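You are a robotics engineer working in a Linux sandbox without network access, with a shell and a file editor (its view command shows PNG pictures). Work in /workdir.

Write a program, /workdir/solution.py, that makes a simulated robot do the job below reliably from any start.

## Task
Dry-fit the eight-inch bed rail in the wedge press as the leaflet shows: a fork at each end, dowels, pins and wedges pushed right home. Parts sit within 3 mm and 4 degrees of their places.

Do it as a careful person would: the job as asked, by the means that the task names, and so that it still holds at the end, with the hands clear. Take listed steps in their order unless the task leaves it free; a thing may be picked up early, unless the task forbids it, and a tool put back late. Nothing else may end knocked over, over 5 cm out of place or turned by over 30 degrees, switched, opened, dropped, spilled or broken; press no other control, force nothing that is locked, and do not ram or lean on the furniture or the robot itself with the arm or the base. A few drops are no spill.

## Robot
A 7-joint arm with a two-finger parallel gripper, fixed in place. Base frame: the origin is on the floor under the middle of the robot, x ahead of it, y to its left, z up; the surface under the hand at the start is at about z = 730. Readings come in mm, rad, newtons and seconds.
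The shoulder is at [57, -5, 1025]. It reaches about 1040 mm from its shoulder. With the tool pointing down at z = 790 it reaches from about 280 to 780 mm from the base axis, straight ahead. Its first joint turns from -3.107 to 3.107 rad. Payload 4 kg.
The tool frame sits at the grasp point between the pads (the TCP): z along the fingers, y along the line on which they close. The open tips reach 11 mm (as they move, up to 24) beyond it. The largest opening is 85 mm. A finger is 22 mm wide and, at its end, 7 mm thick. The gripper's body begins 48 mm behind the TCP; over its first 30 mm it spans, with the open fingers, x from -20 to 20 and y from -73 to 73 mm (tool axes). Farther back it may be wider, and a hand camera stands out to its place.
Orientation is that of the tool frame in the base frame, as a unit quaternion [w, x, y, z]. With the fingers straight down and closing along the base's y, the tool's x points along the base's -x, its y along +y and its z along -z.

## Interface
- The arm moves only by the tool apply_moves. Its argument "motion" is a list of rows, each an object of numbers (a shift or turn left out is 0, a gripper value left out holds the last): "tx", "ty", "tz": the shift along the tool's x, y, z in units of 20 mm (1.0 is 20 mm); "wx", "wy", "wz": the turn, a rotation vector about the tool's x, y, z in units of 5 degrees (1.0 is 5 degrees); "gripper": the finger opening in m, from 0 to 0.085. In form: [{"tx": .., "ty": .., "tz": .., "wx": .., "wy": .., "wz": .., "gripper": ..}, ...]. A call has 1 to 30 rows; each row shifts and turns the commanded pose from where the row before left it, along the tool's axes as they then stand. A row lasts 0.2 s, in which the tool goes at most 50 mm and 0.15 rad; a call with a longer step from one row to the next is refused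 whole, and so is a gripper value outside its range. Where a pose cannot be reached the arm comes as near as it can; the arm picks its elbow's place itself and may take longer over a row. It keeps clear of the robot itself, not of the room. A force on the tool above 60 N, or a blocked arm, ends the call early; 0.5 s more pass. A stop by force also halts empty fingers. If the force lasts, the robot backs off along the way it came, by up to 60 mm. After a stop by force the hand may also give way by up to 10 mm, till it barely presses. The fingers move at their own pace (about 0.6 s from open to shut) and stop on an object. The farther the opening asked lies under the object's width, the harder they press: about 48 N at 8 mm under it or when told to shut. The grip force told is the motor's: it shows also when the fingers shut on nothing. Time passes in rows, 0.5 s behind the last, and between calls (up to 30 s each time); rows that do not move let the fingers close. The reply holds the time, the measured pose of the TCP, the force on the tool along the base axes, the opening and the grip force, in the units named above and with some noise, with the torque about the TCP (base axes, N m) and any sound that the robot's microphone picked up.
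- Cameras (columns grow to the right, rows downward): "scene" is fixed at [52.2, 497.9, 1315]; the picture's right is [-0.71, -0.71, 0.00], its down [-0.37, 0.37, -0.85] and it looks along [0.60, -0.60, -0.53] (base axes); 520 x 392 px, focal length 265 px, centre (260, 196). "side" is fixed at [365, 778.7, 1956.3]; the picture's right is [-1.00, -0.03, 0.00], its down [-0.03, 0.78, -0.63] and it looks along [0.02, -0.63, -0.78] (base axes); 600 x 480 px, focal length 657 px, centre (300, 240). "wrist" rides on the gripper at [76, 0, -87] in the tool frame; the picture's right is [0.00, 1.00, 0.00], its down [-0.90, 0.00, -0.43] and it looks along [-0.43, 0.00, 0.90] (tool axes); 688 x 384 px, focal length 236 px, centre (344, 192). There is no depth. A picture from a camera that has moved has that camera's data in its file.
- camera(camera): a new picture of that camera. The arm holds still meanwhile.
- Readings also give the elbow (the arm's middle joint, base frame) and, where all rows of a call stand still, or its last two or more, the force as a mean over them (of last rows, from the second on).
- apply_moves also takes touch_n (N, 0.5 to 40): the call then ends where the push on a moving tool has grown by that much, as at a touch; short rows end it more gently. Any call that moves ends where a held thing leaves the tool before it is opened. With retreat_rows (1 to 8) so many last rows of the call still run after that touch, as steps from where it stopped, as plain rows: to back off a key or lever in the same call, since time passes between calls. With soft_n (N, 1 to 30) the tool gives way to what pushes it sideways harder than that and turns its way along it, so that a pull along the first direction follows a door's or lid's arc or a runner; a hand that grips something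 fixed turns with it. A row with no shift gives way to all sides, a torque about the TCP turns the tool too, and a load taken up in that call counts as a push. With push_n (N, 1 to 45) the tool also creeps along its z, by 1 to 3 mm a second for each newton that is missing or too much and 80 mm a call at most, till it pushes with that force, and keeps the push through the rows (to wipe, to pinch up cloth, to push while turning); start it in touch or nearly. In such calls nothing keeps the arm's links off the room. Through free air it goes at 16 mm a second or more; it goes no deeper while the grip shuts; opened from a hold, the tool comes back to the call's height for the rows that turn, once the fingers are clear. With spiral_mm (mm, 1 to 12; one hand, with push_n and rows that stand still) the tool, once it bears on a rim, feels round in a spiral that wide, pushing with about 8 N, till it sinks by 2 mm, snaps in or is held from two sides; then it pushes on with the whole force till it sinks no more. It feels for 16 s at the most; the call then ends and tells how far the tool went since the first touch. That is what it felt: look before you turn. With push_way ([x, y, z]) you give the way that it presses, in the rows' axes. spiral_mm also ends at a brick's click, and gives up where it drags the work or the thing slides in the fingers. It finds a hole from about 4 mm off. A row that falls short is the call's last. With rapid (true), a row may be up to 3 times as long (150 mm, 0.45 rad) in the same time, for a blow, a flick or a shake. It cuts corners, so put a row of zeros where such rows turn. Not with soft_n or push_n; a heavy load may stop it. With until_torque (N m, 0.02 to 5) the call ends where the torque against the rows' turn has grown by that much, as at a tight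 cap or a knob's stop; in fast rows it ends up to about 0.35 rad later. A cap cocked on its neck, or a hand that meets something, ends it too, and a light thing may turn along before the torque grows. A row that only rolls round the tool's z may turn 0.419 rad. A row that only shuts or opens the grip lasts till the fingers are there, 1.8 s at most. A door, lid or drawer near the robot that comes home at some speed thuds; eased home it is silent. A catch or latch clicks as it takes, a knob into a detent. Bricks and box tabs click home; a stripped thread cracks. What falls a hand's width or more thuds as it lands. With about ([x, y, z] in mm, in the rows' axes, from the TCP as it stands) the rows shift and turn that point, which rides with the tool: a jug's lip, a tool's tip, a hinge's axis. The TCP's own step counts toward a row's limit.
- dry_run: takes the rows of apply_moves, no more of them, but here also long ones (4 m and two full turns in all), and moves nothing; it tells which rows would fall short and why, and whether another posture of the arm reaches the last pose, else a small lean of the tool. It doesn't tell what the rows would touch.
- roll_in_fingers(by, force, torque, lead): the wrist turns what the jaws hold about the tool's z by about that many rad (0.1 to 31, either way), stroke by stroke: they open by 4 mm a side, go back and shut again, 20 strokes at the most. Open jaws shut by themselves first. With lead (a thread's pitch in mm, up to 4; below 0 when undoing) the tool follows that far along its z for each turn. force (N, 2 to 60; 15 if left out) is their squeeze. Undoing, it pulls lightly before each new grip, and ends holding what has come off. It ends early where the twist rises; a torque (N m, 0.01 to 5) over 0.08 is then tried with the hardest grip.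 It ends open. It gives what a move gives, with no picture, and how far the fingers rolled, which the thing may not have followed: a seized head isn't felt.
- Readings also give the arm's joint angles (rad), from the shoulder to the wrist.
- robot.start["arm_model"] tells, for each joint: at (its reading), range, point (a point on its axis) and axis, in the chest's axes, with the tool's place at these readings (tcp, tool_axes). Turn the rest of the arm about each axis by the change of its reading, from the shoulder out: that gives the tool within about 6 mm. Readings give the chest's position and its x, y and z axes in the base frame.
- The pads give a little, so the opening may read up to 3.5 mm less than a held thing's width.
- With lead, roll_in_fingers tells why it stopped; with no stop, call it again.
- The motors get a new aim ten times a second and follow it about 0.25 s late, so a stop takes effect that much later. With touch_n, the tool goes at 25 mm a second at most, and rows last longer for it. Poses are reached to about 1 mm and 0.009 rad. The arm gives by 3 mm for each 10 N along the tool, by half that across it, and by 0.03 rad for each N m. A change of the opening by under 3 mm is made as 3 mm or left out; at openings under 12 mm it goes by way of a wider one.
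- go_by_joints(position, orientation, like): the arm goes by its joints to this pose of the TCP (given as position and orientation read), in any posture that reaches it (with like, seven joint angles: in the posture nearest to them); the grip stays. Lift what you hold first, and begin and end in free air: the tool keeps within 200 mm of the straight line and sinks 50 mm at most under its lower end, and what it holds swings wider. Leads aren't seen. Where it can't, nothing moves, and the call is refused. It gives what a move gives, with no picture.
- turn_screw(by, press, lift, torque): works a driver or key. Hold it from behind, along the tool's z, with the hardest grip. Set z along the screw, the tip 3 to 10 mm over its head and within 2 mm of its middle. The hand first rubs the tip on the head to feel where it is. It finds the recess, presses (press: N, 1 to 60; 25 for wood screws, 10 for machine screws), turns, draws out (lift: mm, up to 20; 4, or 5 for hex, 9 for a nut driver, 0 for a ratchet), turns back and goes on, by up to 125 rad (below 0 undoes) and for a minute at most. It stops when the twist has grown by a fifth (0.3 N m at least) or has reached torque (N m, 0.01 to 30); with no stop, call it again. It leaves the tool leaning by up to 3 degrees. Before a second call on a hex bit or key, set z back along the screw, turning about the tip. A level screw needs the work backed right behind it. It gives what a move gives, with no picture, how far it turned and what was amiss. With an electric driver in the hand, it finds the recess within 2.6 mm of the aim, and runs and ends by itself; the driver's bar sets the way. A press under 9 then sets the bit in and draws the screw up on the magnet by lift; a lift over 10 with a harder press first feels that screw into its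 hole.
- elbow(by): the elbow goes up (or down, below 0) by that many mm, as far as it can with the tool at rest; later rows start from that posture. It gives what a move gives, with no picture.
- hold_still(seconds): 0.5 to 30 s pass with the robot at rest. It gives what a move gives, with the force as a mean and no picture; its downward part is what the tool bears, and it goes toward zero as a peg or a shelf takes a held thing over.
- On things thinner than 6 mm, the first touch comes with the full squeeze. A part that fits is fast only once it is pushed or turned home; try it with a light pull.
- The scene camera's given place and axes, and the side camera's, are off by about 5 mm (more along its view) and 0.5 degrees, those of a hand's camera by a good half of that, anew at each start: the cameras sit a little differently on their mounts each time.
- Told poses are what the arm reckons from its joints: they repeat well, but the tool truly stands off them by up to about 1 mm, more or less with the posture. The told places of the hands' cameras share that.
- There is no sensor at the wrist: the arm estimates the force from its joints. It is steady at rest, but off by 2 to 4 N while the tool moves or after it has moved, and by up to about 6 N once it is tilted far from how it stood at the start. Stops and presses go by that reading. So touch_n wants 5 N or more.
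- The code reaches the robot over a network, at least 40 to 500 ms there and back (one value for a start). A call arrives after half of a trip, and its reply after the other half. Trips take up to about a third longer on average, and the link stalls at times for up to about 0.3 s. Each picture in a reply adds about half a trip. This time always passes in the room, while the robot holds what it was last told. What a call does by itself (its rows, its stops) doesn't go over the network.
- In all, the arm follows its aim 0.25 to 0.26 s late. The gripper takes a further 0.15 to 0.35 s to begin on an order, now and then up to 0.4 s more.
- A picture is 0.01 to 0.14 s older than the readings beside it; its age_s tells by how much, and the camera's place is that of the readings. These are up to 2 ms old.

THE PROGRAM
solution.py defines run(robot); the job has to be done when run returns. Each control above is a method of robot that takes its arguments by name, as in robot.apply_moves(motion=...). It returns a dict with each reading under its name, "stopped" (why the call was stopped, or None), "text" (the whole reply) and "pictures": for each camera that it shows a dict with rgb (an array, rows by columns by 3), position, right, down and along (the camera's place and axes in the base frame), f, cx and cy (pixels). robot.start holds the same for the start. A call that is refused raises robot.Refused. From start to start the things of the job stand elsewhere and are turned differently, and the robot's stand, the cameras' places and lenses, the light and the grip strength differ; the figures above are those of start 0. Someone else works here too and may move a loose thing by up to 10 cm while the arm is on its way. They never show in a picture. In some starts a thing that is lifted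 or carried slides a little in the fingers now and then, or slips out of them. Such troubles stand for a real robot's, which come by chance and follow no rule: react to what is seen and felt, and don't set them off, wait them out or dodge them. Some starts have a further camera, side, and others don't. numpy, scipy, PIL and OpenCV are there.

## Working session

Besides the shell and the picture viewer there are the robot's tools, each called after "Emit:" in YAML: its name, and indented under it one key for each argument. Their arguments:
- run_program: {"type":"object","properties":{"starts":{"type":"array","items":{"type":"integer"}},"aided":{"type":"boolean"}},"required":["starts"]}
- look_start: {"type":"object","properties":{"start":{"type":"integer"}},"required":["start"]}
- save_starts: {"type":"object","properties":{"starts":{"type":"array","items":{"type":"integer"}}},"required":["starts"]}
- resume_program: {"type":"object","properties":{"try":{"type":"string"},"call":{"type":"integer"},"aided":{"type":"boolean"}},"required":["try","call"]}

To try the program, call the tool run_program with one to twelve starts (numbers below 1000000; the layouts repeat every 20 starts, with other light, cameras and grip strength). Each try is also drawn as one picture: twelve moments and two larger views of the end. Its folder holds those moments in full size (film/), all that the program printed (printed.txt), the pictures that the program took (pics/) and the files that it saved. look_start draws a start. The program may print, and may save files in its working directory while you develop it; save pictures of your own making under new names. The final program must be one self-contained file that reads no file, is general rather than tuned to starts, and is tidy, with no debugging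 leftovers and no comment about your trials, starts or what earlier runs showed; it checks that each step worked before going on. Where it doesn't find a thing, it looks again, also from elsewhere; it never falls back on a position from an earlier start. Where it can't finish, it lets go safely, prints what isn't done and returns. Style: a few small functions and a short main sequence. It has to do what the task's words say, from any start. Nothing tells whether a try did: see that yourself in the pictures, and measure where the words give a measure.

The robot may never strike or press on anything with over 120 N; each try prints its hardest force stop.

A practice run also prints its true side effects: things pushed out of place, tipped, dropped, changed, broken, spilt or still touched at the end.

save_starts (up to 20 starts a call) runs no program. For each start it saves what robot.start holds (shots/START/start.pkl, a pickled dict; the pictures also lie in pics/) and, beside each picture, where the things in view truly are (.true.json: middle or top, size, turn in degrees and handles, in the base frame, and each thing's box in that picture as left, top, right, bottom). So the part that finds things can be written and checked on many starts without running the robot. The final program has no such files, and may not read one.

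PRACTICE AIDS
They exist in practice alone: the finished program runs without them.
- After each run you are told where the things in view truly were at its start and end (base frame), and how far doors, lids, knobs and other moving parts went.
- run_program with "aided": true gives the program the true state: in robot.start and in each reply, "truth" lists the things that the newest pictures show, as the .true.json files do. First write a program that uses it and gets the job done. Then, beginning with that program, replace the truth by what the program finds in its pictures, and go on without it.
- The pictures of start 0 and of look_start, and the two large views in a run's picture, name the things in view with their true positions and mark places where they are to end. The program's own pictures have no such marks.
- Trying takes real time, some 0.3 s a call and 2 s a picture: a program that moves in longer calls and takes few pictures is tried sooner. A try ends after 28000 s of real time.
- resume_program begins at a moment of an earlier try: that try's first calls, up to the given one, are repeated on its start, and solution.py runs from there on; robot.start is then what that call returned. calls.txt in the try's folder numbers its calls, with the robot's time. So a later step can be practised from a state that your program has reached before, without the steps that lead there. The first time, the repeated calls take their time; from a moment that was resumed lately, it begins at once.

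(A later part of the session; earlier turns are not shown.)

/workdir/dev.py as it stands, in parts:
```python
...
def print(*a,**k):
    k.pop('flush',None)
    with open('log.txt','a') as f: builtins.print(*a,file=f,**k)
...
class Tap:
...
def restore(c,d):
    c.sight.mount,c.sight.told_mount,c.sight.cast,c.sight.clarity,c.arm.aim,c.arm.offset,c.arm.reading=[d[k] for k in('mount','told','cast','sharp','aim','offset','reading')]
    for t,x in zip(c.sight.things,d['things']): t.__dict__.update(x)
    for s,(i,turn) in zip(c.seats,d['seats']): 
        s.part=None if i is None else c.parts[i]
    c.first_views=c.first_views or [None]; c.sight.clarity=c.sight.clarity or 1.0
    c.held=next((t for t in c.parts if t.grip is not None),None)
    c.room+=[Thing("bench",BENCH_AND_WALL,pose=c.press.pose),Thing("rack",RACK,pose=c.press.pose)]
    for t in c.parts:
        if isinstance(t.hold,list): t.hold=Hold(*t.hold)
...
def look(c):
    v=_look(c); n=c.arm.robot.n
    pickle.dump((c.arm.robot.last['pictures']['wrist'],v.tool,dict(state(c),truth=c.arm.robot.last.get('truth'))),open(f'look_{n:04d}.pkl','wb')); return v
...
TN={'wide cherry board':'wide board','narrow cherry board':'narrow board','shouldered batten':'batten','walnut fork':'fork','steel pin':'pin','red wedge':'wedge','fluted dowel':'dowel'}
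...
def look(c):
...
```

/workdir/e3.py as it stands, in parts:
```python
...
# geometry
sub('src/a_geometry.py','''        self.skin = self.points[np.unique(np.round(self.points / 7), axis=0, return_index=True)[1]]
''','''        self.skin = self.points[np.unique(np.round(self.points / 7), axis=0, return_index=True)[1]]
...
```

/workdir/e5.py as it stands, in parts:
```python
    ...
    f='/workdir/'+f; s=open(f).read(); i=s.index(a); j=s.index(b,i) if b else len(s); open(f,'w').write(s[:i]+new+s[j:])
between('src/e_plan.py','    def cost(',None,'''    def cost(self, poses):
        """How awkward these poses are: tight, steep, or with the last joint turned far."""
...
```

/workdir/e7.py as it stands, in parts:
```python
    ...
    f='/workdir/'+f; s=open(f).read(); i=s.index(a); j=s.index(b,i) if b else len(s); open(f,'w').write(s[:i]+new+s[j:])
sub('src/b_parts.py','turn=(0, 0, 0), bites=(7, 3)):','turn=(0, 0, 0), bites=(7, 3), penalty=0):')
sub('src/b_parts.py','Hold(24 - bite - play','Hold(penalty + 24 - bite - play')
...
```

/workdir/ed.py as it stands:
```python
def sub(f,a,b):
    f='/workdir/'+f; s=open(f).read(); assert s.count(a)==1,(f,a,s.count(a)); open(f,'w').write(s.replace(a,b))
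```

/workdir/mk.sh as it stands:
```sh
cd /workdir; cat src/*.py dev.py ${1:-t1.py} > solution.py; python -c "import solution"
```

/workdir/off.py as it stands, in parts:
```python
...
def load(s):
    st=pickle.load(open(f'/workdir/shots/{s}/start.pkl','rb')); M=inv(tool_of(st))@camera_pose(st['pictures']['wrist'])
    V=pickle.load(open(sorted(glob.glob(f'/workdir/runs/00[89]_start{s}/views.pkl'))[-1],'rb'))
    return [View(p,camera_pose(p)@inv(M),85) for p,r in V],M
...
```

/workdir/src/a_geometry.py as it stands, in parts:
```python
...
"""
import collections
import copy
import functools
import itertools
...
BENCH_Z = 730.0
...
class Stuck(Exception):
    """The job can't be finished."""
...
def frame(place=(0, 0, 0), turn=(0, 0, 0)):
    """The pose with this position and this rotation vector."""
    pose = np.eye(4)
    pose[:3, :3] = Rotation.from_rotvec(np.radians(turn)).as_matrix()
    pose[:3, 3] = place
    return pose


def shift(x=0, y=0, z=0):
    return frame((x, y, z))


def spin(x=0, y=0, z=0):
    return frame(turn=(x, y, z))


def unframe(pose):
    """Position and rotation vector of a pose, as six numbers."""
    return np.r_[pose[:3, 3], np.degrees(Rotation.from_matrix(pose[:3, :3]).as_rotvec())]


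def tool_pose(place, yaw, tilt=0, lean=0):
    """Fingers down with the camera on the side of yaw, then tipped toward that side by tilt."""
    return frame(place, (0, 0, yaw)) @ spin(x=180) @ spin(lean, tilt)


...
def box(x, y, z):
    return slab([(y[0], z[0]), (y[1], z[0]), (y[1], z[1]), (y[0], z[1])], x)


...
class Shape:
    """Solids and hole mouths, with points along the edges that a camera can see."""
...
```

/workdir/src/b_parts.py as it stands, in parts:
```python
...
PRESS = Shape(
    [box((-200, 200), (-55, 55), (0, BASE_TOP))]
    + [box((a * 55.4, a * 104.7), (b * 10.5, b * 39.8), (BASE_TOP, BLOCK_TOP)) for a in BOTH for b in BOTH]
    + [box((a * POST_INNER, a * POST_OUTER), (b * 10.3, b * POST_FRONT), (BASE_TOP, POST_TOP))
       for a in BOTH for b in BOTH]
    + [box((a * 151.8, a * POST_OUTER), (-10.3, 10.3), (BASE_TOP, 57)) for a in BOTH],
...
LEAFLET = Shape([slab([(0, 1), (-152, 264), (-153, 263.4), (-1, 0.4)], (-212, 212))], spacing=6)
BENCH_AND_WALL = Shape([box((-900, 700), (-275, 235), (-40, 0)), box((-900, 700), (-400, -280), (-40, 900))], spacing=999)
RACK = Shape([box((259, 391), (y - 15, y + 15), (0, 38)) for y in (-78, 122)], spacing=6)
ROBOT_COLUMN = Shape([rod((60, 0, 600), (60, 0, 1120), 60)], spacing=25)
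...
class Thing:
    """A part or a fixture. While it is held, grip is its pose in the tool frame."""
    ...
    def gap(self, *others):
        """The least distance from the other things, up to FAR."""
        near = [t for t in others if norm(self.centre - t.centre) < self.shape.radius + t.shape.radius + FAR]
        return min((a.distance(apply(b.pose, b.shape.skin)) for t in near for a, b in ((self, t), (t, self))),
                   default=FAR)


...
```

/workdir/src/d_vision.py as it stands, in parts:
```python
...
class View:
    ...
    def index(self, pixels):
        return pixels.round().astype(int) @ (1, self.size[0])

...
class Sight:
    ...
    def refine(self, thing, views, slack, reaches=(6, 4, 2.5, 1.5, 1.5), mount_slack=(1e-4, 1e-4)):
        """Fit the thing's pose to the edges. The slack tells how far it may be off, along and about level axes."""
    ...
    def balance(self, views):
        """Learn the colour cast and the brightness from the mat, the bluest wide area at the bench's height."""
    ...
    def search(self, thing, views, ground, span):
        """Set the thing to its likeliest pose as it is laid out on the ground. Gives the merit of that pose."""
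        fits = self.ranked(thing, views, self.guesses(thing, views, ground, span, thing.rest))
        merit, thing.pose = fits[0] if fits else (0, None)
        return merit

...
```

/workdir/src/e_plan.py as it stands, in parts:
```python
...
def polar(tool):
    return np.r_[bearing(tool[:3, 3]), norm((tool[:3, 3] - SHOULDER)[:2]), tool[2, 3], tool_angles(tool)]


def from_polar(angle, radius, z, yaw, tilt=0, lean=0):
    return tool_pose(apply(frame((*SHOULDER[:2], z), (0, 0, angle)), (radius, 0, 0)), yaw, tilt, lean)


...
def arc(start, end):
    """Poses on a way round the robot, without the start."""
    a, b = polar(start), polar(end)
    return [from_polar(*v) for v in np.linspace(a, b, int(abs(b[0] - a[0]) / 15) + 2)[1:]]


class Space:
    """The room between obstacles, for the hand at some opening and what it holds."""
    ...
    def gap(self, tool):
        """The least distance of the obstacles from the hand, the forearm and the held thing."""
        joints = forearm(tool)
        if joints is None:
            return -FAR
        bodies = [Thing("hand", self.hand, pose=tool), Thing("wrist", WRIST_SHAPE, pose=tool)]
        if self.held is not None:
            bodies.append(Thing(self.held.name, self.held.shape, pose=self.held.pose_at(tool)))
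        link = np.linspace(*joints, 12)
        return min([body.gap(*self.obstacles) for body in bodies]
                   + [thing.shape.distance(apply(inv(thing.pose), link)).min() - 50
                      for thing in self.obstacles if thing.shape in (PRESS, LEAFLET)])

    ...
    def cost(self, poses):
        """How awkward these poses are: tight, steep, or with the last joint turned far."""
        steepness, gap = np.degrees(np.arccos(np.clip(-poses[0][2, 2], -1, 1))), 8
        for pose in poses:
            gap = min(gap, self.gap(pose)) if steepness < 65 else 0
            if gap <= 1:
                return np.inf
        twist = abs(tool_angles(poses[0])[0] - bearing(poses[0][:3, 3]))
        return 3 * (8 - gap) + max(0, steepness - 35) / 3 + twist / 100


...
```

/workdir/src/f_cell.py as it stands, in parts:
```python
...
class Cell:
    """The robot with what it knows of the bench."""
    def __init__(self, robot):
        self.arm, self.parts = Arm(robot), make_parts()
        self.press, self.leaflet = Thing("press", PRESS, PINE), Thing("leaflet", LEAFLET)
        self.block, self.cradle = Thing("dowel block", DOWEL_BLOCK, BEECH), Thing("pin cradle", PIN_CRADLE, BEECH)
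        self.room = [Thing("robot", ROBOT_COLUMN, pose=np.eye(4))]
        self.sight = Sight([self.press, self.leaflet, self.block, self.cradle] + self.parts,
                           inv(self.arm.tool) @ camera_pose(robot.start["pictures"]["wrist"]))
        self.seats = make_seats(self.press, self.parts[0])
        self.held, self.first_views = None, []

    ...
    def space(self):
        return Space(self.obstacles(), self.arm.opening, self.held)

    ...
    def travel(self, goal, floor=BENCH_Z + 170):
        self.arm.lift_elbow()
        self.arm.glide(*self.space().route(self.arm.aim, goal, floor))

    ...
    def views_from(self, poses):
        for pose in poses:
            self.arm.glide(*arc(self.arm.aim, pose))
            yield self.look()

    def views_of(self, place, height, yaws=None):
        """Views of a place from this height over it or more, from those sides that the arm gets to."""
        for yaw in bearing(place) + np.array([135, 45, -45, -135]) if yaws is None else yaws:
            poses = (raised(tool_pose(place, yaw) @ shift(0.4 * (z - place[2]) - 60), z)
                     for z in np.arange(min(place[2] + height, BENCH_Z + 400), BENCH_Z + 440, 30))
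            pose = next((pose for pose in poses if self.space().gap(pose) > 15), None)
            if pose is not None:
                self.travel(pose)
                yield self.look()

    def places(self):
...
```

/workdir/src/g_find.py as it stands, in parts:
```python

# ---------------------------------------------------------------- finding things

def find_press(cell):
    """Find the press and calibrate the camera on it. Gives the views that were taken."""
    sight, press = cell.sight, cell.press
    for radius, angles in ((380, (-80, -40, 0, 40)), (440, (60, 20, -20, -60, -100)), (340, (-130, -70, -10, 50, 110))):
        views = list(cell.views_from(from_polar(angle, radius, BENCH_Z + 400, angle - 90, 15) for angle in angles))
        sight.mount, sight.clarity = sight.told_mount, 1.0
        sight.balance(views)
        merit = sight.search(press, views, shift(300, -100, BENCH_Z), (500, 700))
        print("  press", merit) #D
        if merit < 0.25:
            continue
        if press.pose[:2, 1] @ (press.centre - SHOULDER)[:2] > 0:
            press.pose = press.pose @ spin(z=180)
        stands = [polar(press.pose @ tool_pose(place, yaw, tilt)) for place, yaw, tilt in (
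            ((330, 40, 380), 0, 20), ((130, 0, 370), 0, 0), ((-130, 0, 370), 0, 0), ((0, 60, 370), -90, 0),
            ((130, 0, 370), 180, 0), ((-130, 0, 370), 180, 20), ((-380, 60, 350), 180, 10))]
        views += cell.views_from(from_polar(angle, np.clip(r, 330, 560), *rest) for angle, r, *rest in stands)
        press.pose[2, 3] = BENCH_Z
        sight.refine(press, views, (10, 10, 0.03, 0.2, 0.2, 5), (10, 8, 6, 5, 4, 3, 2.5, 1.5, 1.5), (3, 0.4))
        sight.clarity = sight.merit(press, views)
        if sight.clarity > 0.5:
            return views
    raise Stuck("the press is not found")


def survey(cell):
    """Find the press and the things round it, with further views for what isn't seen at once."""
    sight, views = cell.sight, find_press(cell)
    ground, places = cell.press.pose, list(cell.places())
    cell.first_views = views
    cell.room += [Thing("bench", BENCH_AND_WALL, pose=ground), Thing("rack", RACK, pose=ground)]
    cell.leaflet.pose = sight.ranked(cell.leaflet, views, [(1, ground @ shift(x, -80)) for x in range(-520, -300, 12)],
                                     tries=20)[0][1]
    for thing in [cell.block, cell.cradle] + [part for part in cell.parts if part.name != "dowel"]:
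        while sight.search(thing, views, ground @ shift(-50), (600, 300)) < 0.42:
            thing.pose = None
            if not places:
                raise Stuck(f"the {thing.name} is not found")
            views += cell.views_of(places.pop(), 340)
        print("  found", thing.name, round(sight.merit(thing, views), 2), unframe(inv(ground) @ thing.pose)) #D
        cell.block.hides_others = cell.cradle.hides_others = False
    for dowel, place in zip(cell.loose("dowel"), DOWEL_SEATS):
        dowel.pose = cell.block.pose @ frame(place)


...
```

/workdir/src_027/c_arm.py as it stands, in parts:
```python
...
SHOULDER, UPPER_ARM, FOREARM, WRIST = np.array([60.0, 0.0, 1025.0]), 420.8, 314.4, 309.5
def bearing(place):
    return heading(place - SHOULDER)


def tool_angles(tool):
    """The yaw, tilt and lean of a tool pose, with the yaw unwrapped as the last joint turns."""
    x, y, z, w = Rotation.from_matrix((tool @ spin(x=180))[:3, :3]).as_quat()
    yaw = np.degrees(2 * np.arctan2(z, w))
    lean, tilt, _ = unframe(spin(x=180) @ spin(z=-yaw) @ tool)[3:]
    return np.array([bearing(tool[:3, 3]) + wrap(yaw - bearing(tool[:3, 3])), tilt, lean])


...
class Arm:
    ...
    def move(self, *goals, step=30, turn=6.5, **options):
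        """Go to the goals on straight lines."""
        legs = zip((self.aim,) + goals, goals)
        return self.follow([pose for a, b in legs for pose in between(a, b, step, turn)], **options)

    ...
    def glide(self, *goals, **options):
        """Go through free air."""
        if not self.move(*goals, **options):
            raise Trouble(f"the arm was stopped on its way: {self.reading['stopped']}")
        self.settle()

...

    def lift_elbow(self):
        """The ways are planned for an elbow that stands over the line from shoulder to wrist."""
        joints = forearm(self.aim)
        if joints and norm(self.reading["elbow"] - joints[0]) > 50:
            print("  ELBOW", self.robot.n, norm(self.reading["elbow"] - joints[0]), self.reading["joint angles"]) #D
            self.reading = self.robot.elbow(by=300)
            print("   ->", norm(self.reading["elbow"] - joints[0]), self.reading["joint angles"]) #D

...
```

View /workdir/v/t.png

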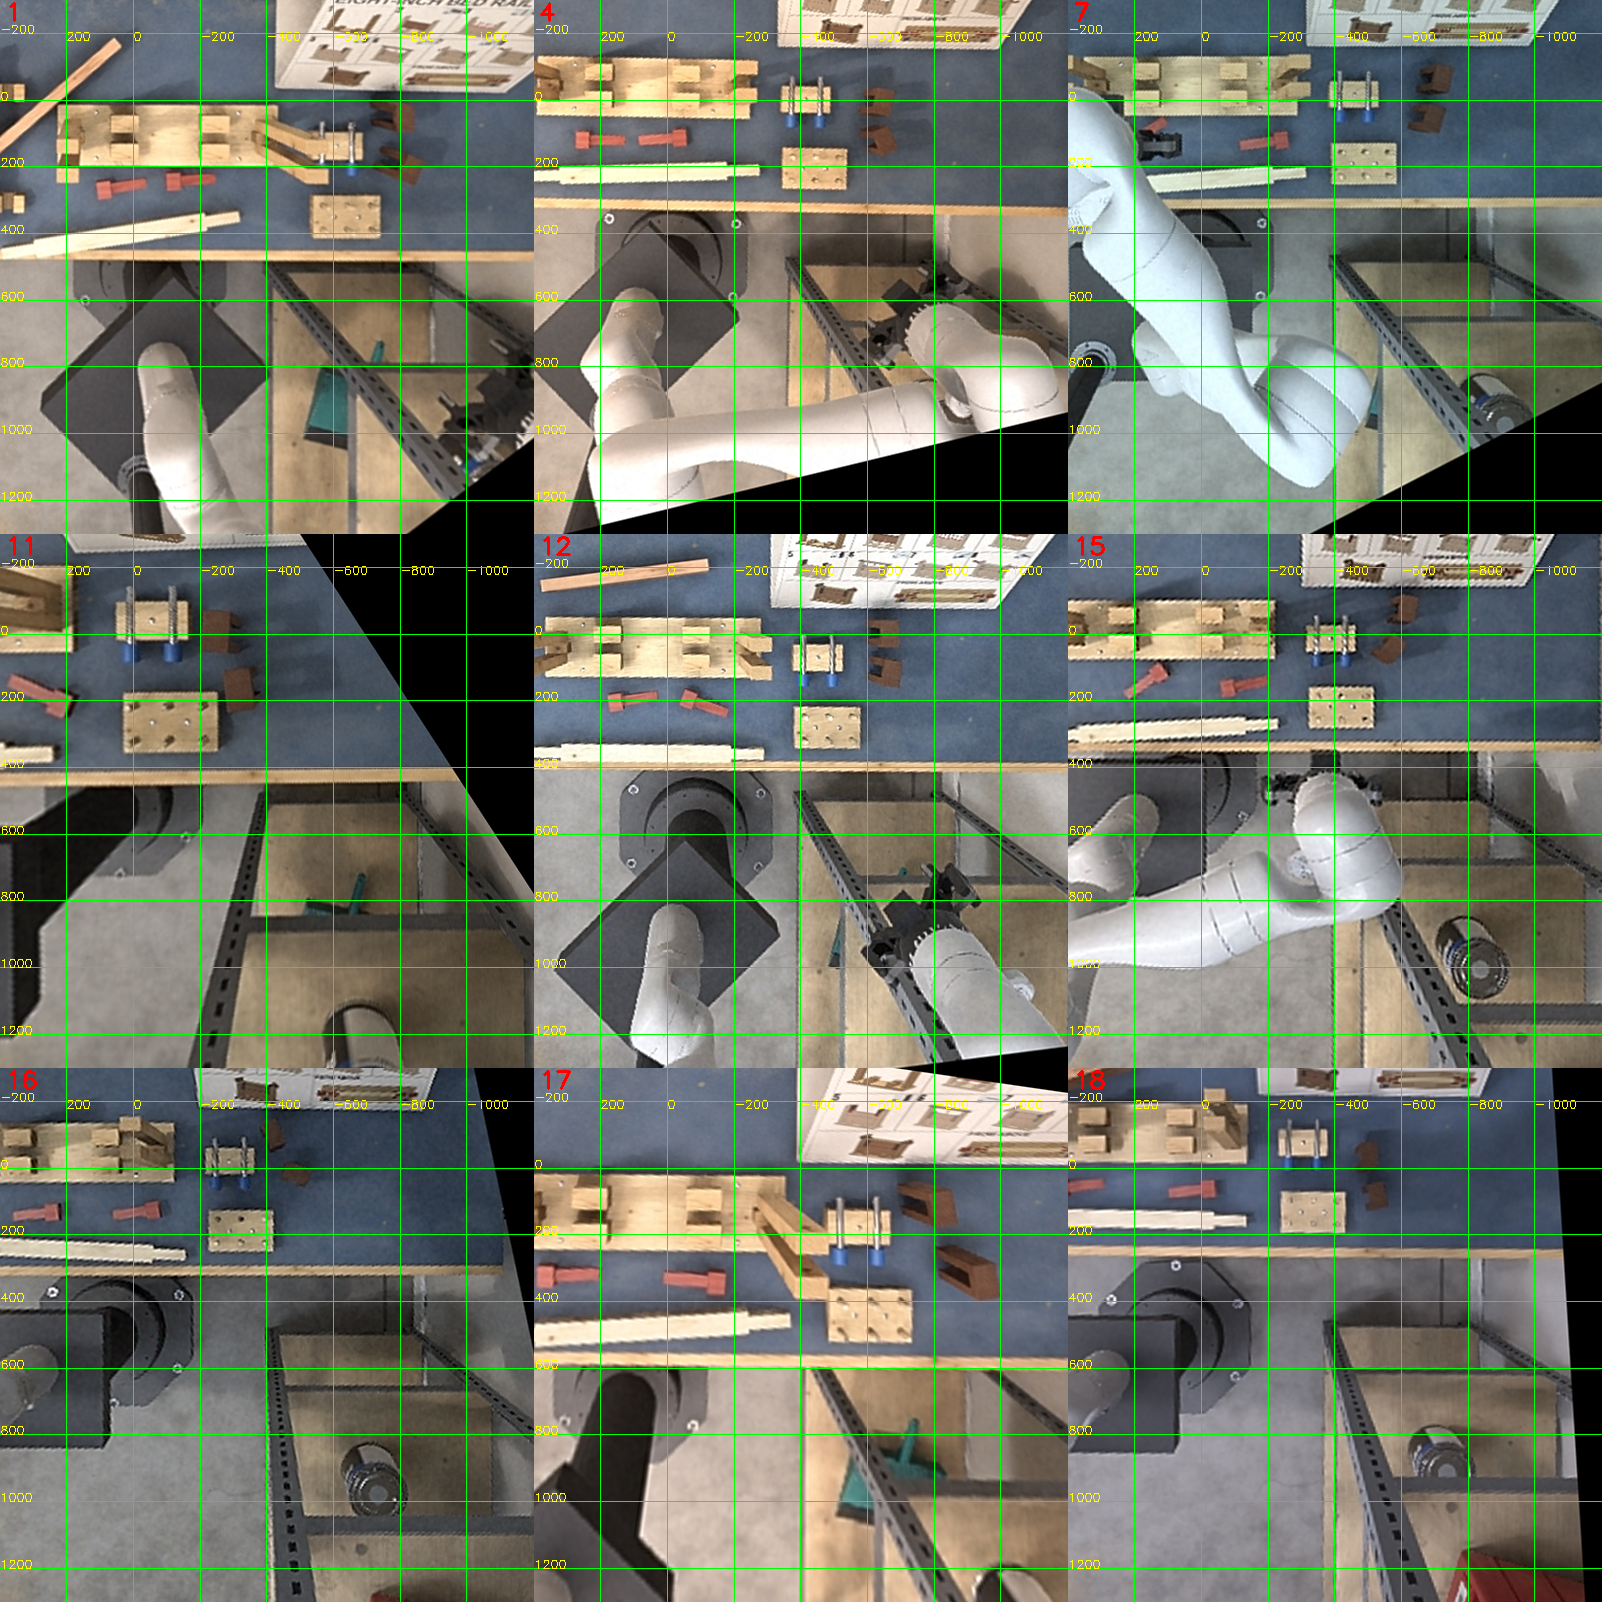

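```bash
cd /workdir && cp -r src src_029 && cat > e8.py <<'E'
from ed import sub
sub('src/a_geometry.py','import collections\n','import collections\nimport contextlib\n')
sub('src/b_parts.py','''BENCH_AND_WALL = Shape([box((-900, 700), (-275, 235), (-40, 0)), box((-900, 700), (-400, -280), (-40, 900))], spacing=999)
''','''BENCH = Shape([box((-830, 430), (-275, 235), (-40, 0))], spacing=999)
WALL_AND_SHELVES = Shape([box((-900, 700), (-400, -280), (-40, 900)), box((-900, -335), (420, 900), (-40, 900))],
                         spacing=999)
''')
sub('src/e_plan.py','if thing.shape in (PRESS, LEAFLET)]','if thing.shape in (PRESS, LEAFLET, WALL_AND_SHELVES)]')
sub('src/c_arm.py','''    def lift_elbow(self):
''','''    def take_posture(self, pose):
        """Go to this pose by the joints, into the posture that the ways are planned for."""
        angle, told = bearing(pose[:3, 3]), inv(self.offset) @ pose
        self.reading = self.robot.go_by_joints(
            position=told[:3, 3].tolist(), orientation=np.roll(Rotation.from_matrix(told[:3, :3]).as_quat(), 1).tolist(),
            like=np.radians([angle, 10, 0, 80, 0, 90, tool_angles(pose)[0] - angle]).tolist())
        self.aim = self.tool if self.reading["stopped"] else pose
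        print("  POSTURE", self.reading["joint angles"], unframe(inv(pose) @ self.tool), self.reading["stopped"]) #D

    def lift_elbow(self):
''')
sub('src/f_cell.py','''        for pose in poses:
            self.arm.glide(*arc(self.arm.aim, pose))
            yield self.look()
''','''        """Views from those of the poses that there is room for."""
        for pose in poses:
            if self.space().gap(pose) > 15:
                with contextlib.suppress(Trouble):
                    self.travel(pose)
                yield self.look()
''')
sub('src/f_cell.py','''            pose = next((pose for pose in poses if self.space().gap(pose) > 15), None)
            if pose is not None:
                self.travel(pose)
                yield self.look()
''','''            yield from itertools.islice(self.views_from(poses), 1)
''')
s=open('src/g_find.py').read()
a=s.index('def find_press'); b=s.index('    cell.leaflet.pose = sight.ranked')
s=s[:a]+'''def calibrate(cell):
    """Take views from all round the press, and fit it and the camera's mount to them. Gives the views."""
    sight, press = cell.sight, cell.press
    if press.pose[:2, 1] @ (press.centre - SHOULDER)[:2] > 0:
        press.pose = press.pose @ spin(z=180)
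    cell.bench.pose = cell.walls.pose = cell.rack.pose = press.pose
    stands = [polar(press.pose @ tool_pose(place, yaw, tilt)) for place, yaw, tilt in VIEWPOINTS]
    views = list(cell.views_from(from_polar(angle, np.clip(r, 330, 560), *rest) for angle, r, *rest in stands))
    press.pose[2, 3] = BENCH_Z
    sight.balance(views)
    sight.refine(press, views, (10, 10, 0.03, 0.2, 0.2, 5), (10, 8, 6, 5, 4, 3, 2.5, 1.5, 1.5), (3, 0.4))
    sight.clarity = sight.merit(press, views)
    cell.bench.pose = cell.walls.pose = cell.rack.pose = press.pose
    return views


def find_press(cell):
    """Look for the press from where the hand starts, then from elsewhere. Gives the views from round it."""
    arm, sight, start = cell.arm, cell.sight, bearing(cell.arm.aim[:3, 3])
    arm.move(shift(z=max(0, BENCH_Z + 440 - arm.aim[2, 3])) @ arm.aim)
    with contextlib.suppress(arm.robot.Refused):
        arm.take_posture(from_polar(start, 360, BENCH_Z + 440, start - 120, 10))
    views = []
    for angle in (start, start / 2 - 20, start / 2 + 20, 50):
        sight.mount, sight.clarity, cell.press.pose = sight.told_mount, 1.0, None
        views += cell.views_from(from_polar(angle, 360, BENCH_Z + 440, angle + twist, 10) for twist in (-120, 0, 120))
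        sight.balance(views)
        merit = sight.search(cell.press, views, shift(300, -100, BENCH_Z), (500, 700))
        print("  PRESS", merit, unframe(cell.press.pose)) #D
        if merit > 0.35:
            around = calibrate(cell)
            print("  PRESS", sight.clarity, unframe(cell.press.pose), len(around)) #D
            if sight.clarity > 0.5:
                return around
    raise Stuck("the press is not found")


def survey(cell):
    """Find the press and the things round it, with further views for what isn't seen at once."""
    sight, views = cell.sight, find_press(cell)
    ground, places = cell.press.pose, list(cell.places())
    cell.first_views = views
'''+s[b:]
s=s.replace('''finding things

''','''finding things

# Tool places, yaws and tilts in the press's frame.
VIEWPOINTS = (((-250, 150, 400), 150, 15), ((-380, 60, 350), 180, 10), ((-130, 0, 370), 180, 20), ((130, 0, 370), 180, 0),
              ((250, 110, 400), -150, 15), ((0, 60, 370), -90, 0), ((-200, 110, 400), -60, 15), ((-130, 0, 370), 0, 0),
              ((130, 0, 370), 0, 0), ((330, 40, 380), 0, 20), ((60, 130, 400), 20, 15))


''',1)
open('src/g_find.py','w').write(s)
sub('src/f_cell.py','''        self.room = [Thing("robot", ROBOT_COLUMN, pose=np.eye(4))]
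''','''        self.bench, self.walls, self.rack = Thing("bench", BENCH), Thing("walls", WALL_AND_SHELVES), Thing("rack", RACK)
        self.room = [self.bench, self.walls, self.rack, Thing("robot", ROBOT_COLUMN, pose=np.eye(4))]
''')
sub('dev.py','''    c.room+=[Thing("bench",BENCH_AND_WALL,pose=c.press.pose),Thing("rack",RACK,pose=c.press.pose)]
''','''    c.bench.pose=c.walls.pose=c.rack.pose=c.press.pose
''')
E
python e8.py && cat > o31.py <<'E'
import glob,pickle,sys
for f in sorted(glob.glob('/workdir/src/*.py')): exec(open(f).read())
np.set_printoptions(precision=0,suppress=True,linewidth=200)
F=pickle.load(open('fitted.pkl','rb'))
for s in range(20):
    P=F[s][1][0][1]; d=pickle.load(open(f'shots/{s}/start.pkl','rb'))
    obs=[Thing('p',PRESS,pose=P),Thing('w',WALL_AND_SHELVES,pose=P),Thing('r',ROBOT_COLUMN,pose=np.eye(4)),Thing('l',LEAFLET,pose=P@shift(-410,-80))]
    sp=Space(obs,85); a=bearing(np.array(d['position']))
    print(s,np.array([sp.gap(from_polar(a,360,BENCH_Z+440,a+t,10)) for t in (-120,-60,0,60,120)]),end=' ')
    stands = [polar(P @ tool_pose(place, yaw, tilt)) for place, yaw, tilt in VIEWPOINTS]
    print(np.array([sp.gap(from_polar(angle, np.clip(r, 330, 560), *rest)) for angle, r, *rest in stands]))
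E
python o31.py
```

```text
0 [30. 30. 30. 30. 30.] [30. 30. 30. 30. 30. 30. 30. 30. 30. 30. 30.]
1 [30. 30. 30. 25. 30.] [30. 30. 30. 30. 30. 30. 30. 30. 30. 30. 30.]
2 [30. 30. 30. 30. 30.] [30. 30. 30. 30. 30. 30. 30. 30. 30. 30. 30.]
3 [30. 30. 30. 30. 30.] [30. 30. 30. 30. 30. 30. 30. 30. 30. 30. 30.]
4 [30. 30. 30. 13. 18.] [30. 30. 30. 30. 30. 30. 30. 30. 30. 30. 30.]
5 [30. 30. 30. 30. 30.] [30. 30. 30. 30. 30. 30. 30. 30. 30. 30. 30.]
6 [30. 30. 30. 30. 30.] [30. 30. 30. 30. 30. 30. 30. 30. 30. 30. 30.]
7 [30. 30. 30. 30. 30.] [30. 30. 30. 30. 30. 30. 30. 30. 30. 30. 30.]
8 [30. 30. 30. 30. 23.] [30. 30. 30. 30. 30. 30. 30. 30. 30. 30. 30.]
9 [30. 30. 30. 30. 30.] [30. 30. 30. 30. 30. 30. 30. 30. 30. 30. 30.]
10 [30. 30. 30. 30. 30.] [30. 30. 30. 30. 30. 30. 30. 30. 30. 30. 30.]
11 [30. 30. 30. 27. 30.] [30. 30. 30. 30. 30. 30. 30. 30. 30. 30. 30.]
12 [30. 30. 30.  6. 12.] [30. 30. 30. 30. 30. 30. 30. 30. 30. 30. 30.]
13 [30. 30. 30. 30. 30.] [30. 30. 30. 30. 30. 30. 30. 30. 30. 30. 30.]
14 [30. 30. 30. 30. 30.] [30. 30. 30. 30. 30. 30. 30. 30. 30. 30. 30.]
15 [30. 30. 30. 30. 30.] [30. 30. 30. 30. 30. 30. 30. 30. 30. 30. 30.]
16 [30. 30. 30. 30. 30.] [30. 30. 30. 30. 30. 30. 30. 30. 30. 30. 30.]
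17 [30. 30. 30. 30. 30.] [30. 30. 30. 30. 30. 30. 30. 30. 30. 30. 30.]
18 [30. 30. 30. 30. 30.] [30. 30. 30. 30. 30. 30. 30. 30. 30. 30. 30.]
19 [30. 30. 30. 30. 30.] [30. 30. 30. 30. 30. 30. 30. 30. 30. 30. 30.]
```

```bash
cd /workdir && cat > t5.py <<'E'
TR={}
_l5=Cell.look
def look(c):
    v=_l5(c); tr=c.arm.robot.last.get('truth') or []; tr=tr['things'] if isinstance(tr,dict) else tr
    for t in tr: TR[(t['name'],tuple(t['centre']))]=t
    return v
Cell.look=look
def run(robot):
    c=Cell(Tap(robot))
    try: survey(c)
    except Exception: builtins.print(traceback.format_exc())
    E={}
    for (n,ctr),t in TR.items():
        if n in TN: E.setdefault(TN[n],[]).append(round(min(norm(np.array(ctr)-p.centre) for p in c.parts if p.name==TN[n] and p.pose is not None),1))
    builtins.print({k:float(max(v)) for k,v in E.items()},'cpu',round(time.process_time()))
    builtins.print(' '.join(l.split('[')[0].strip().replace('found ','') if 'found' in l else l.strip()[:150] for l in open('log.txt') if re.match(r'  (PRESS|POSTURE|found|TEXT)',l)))
E
sh mk.sh t5.py
```

```text
(no output)
```

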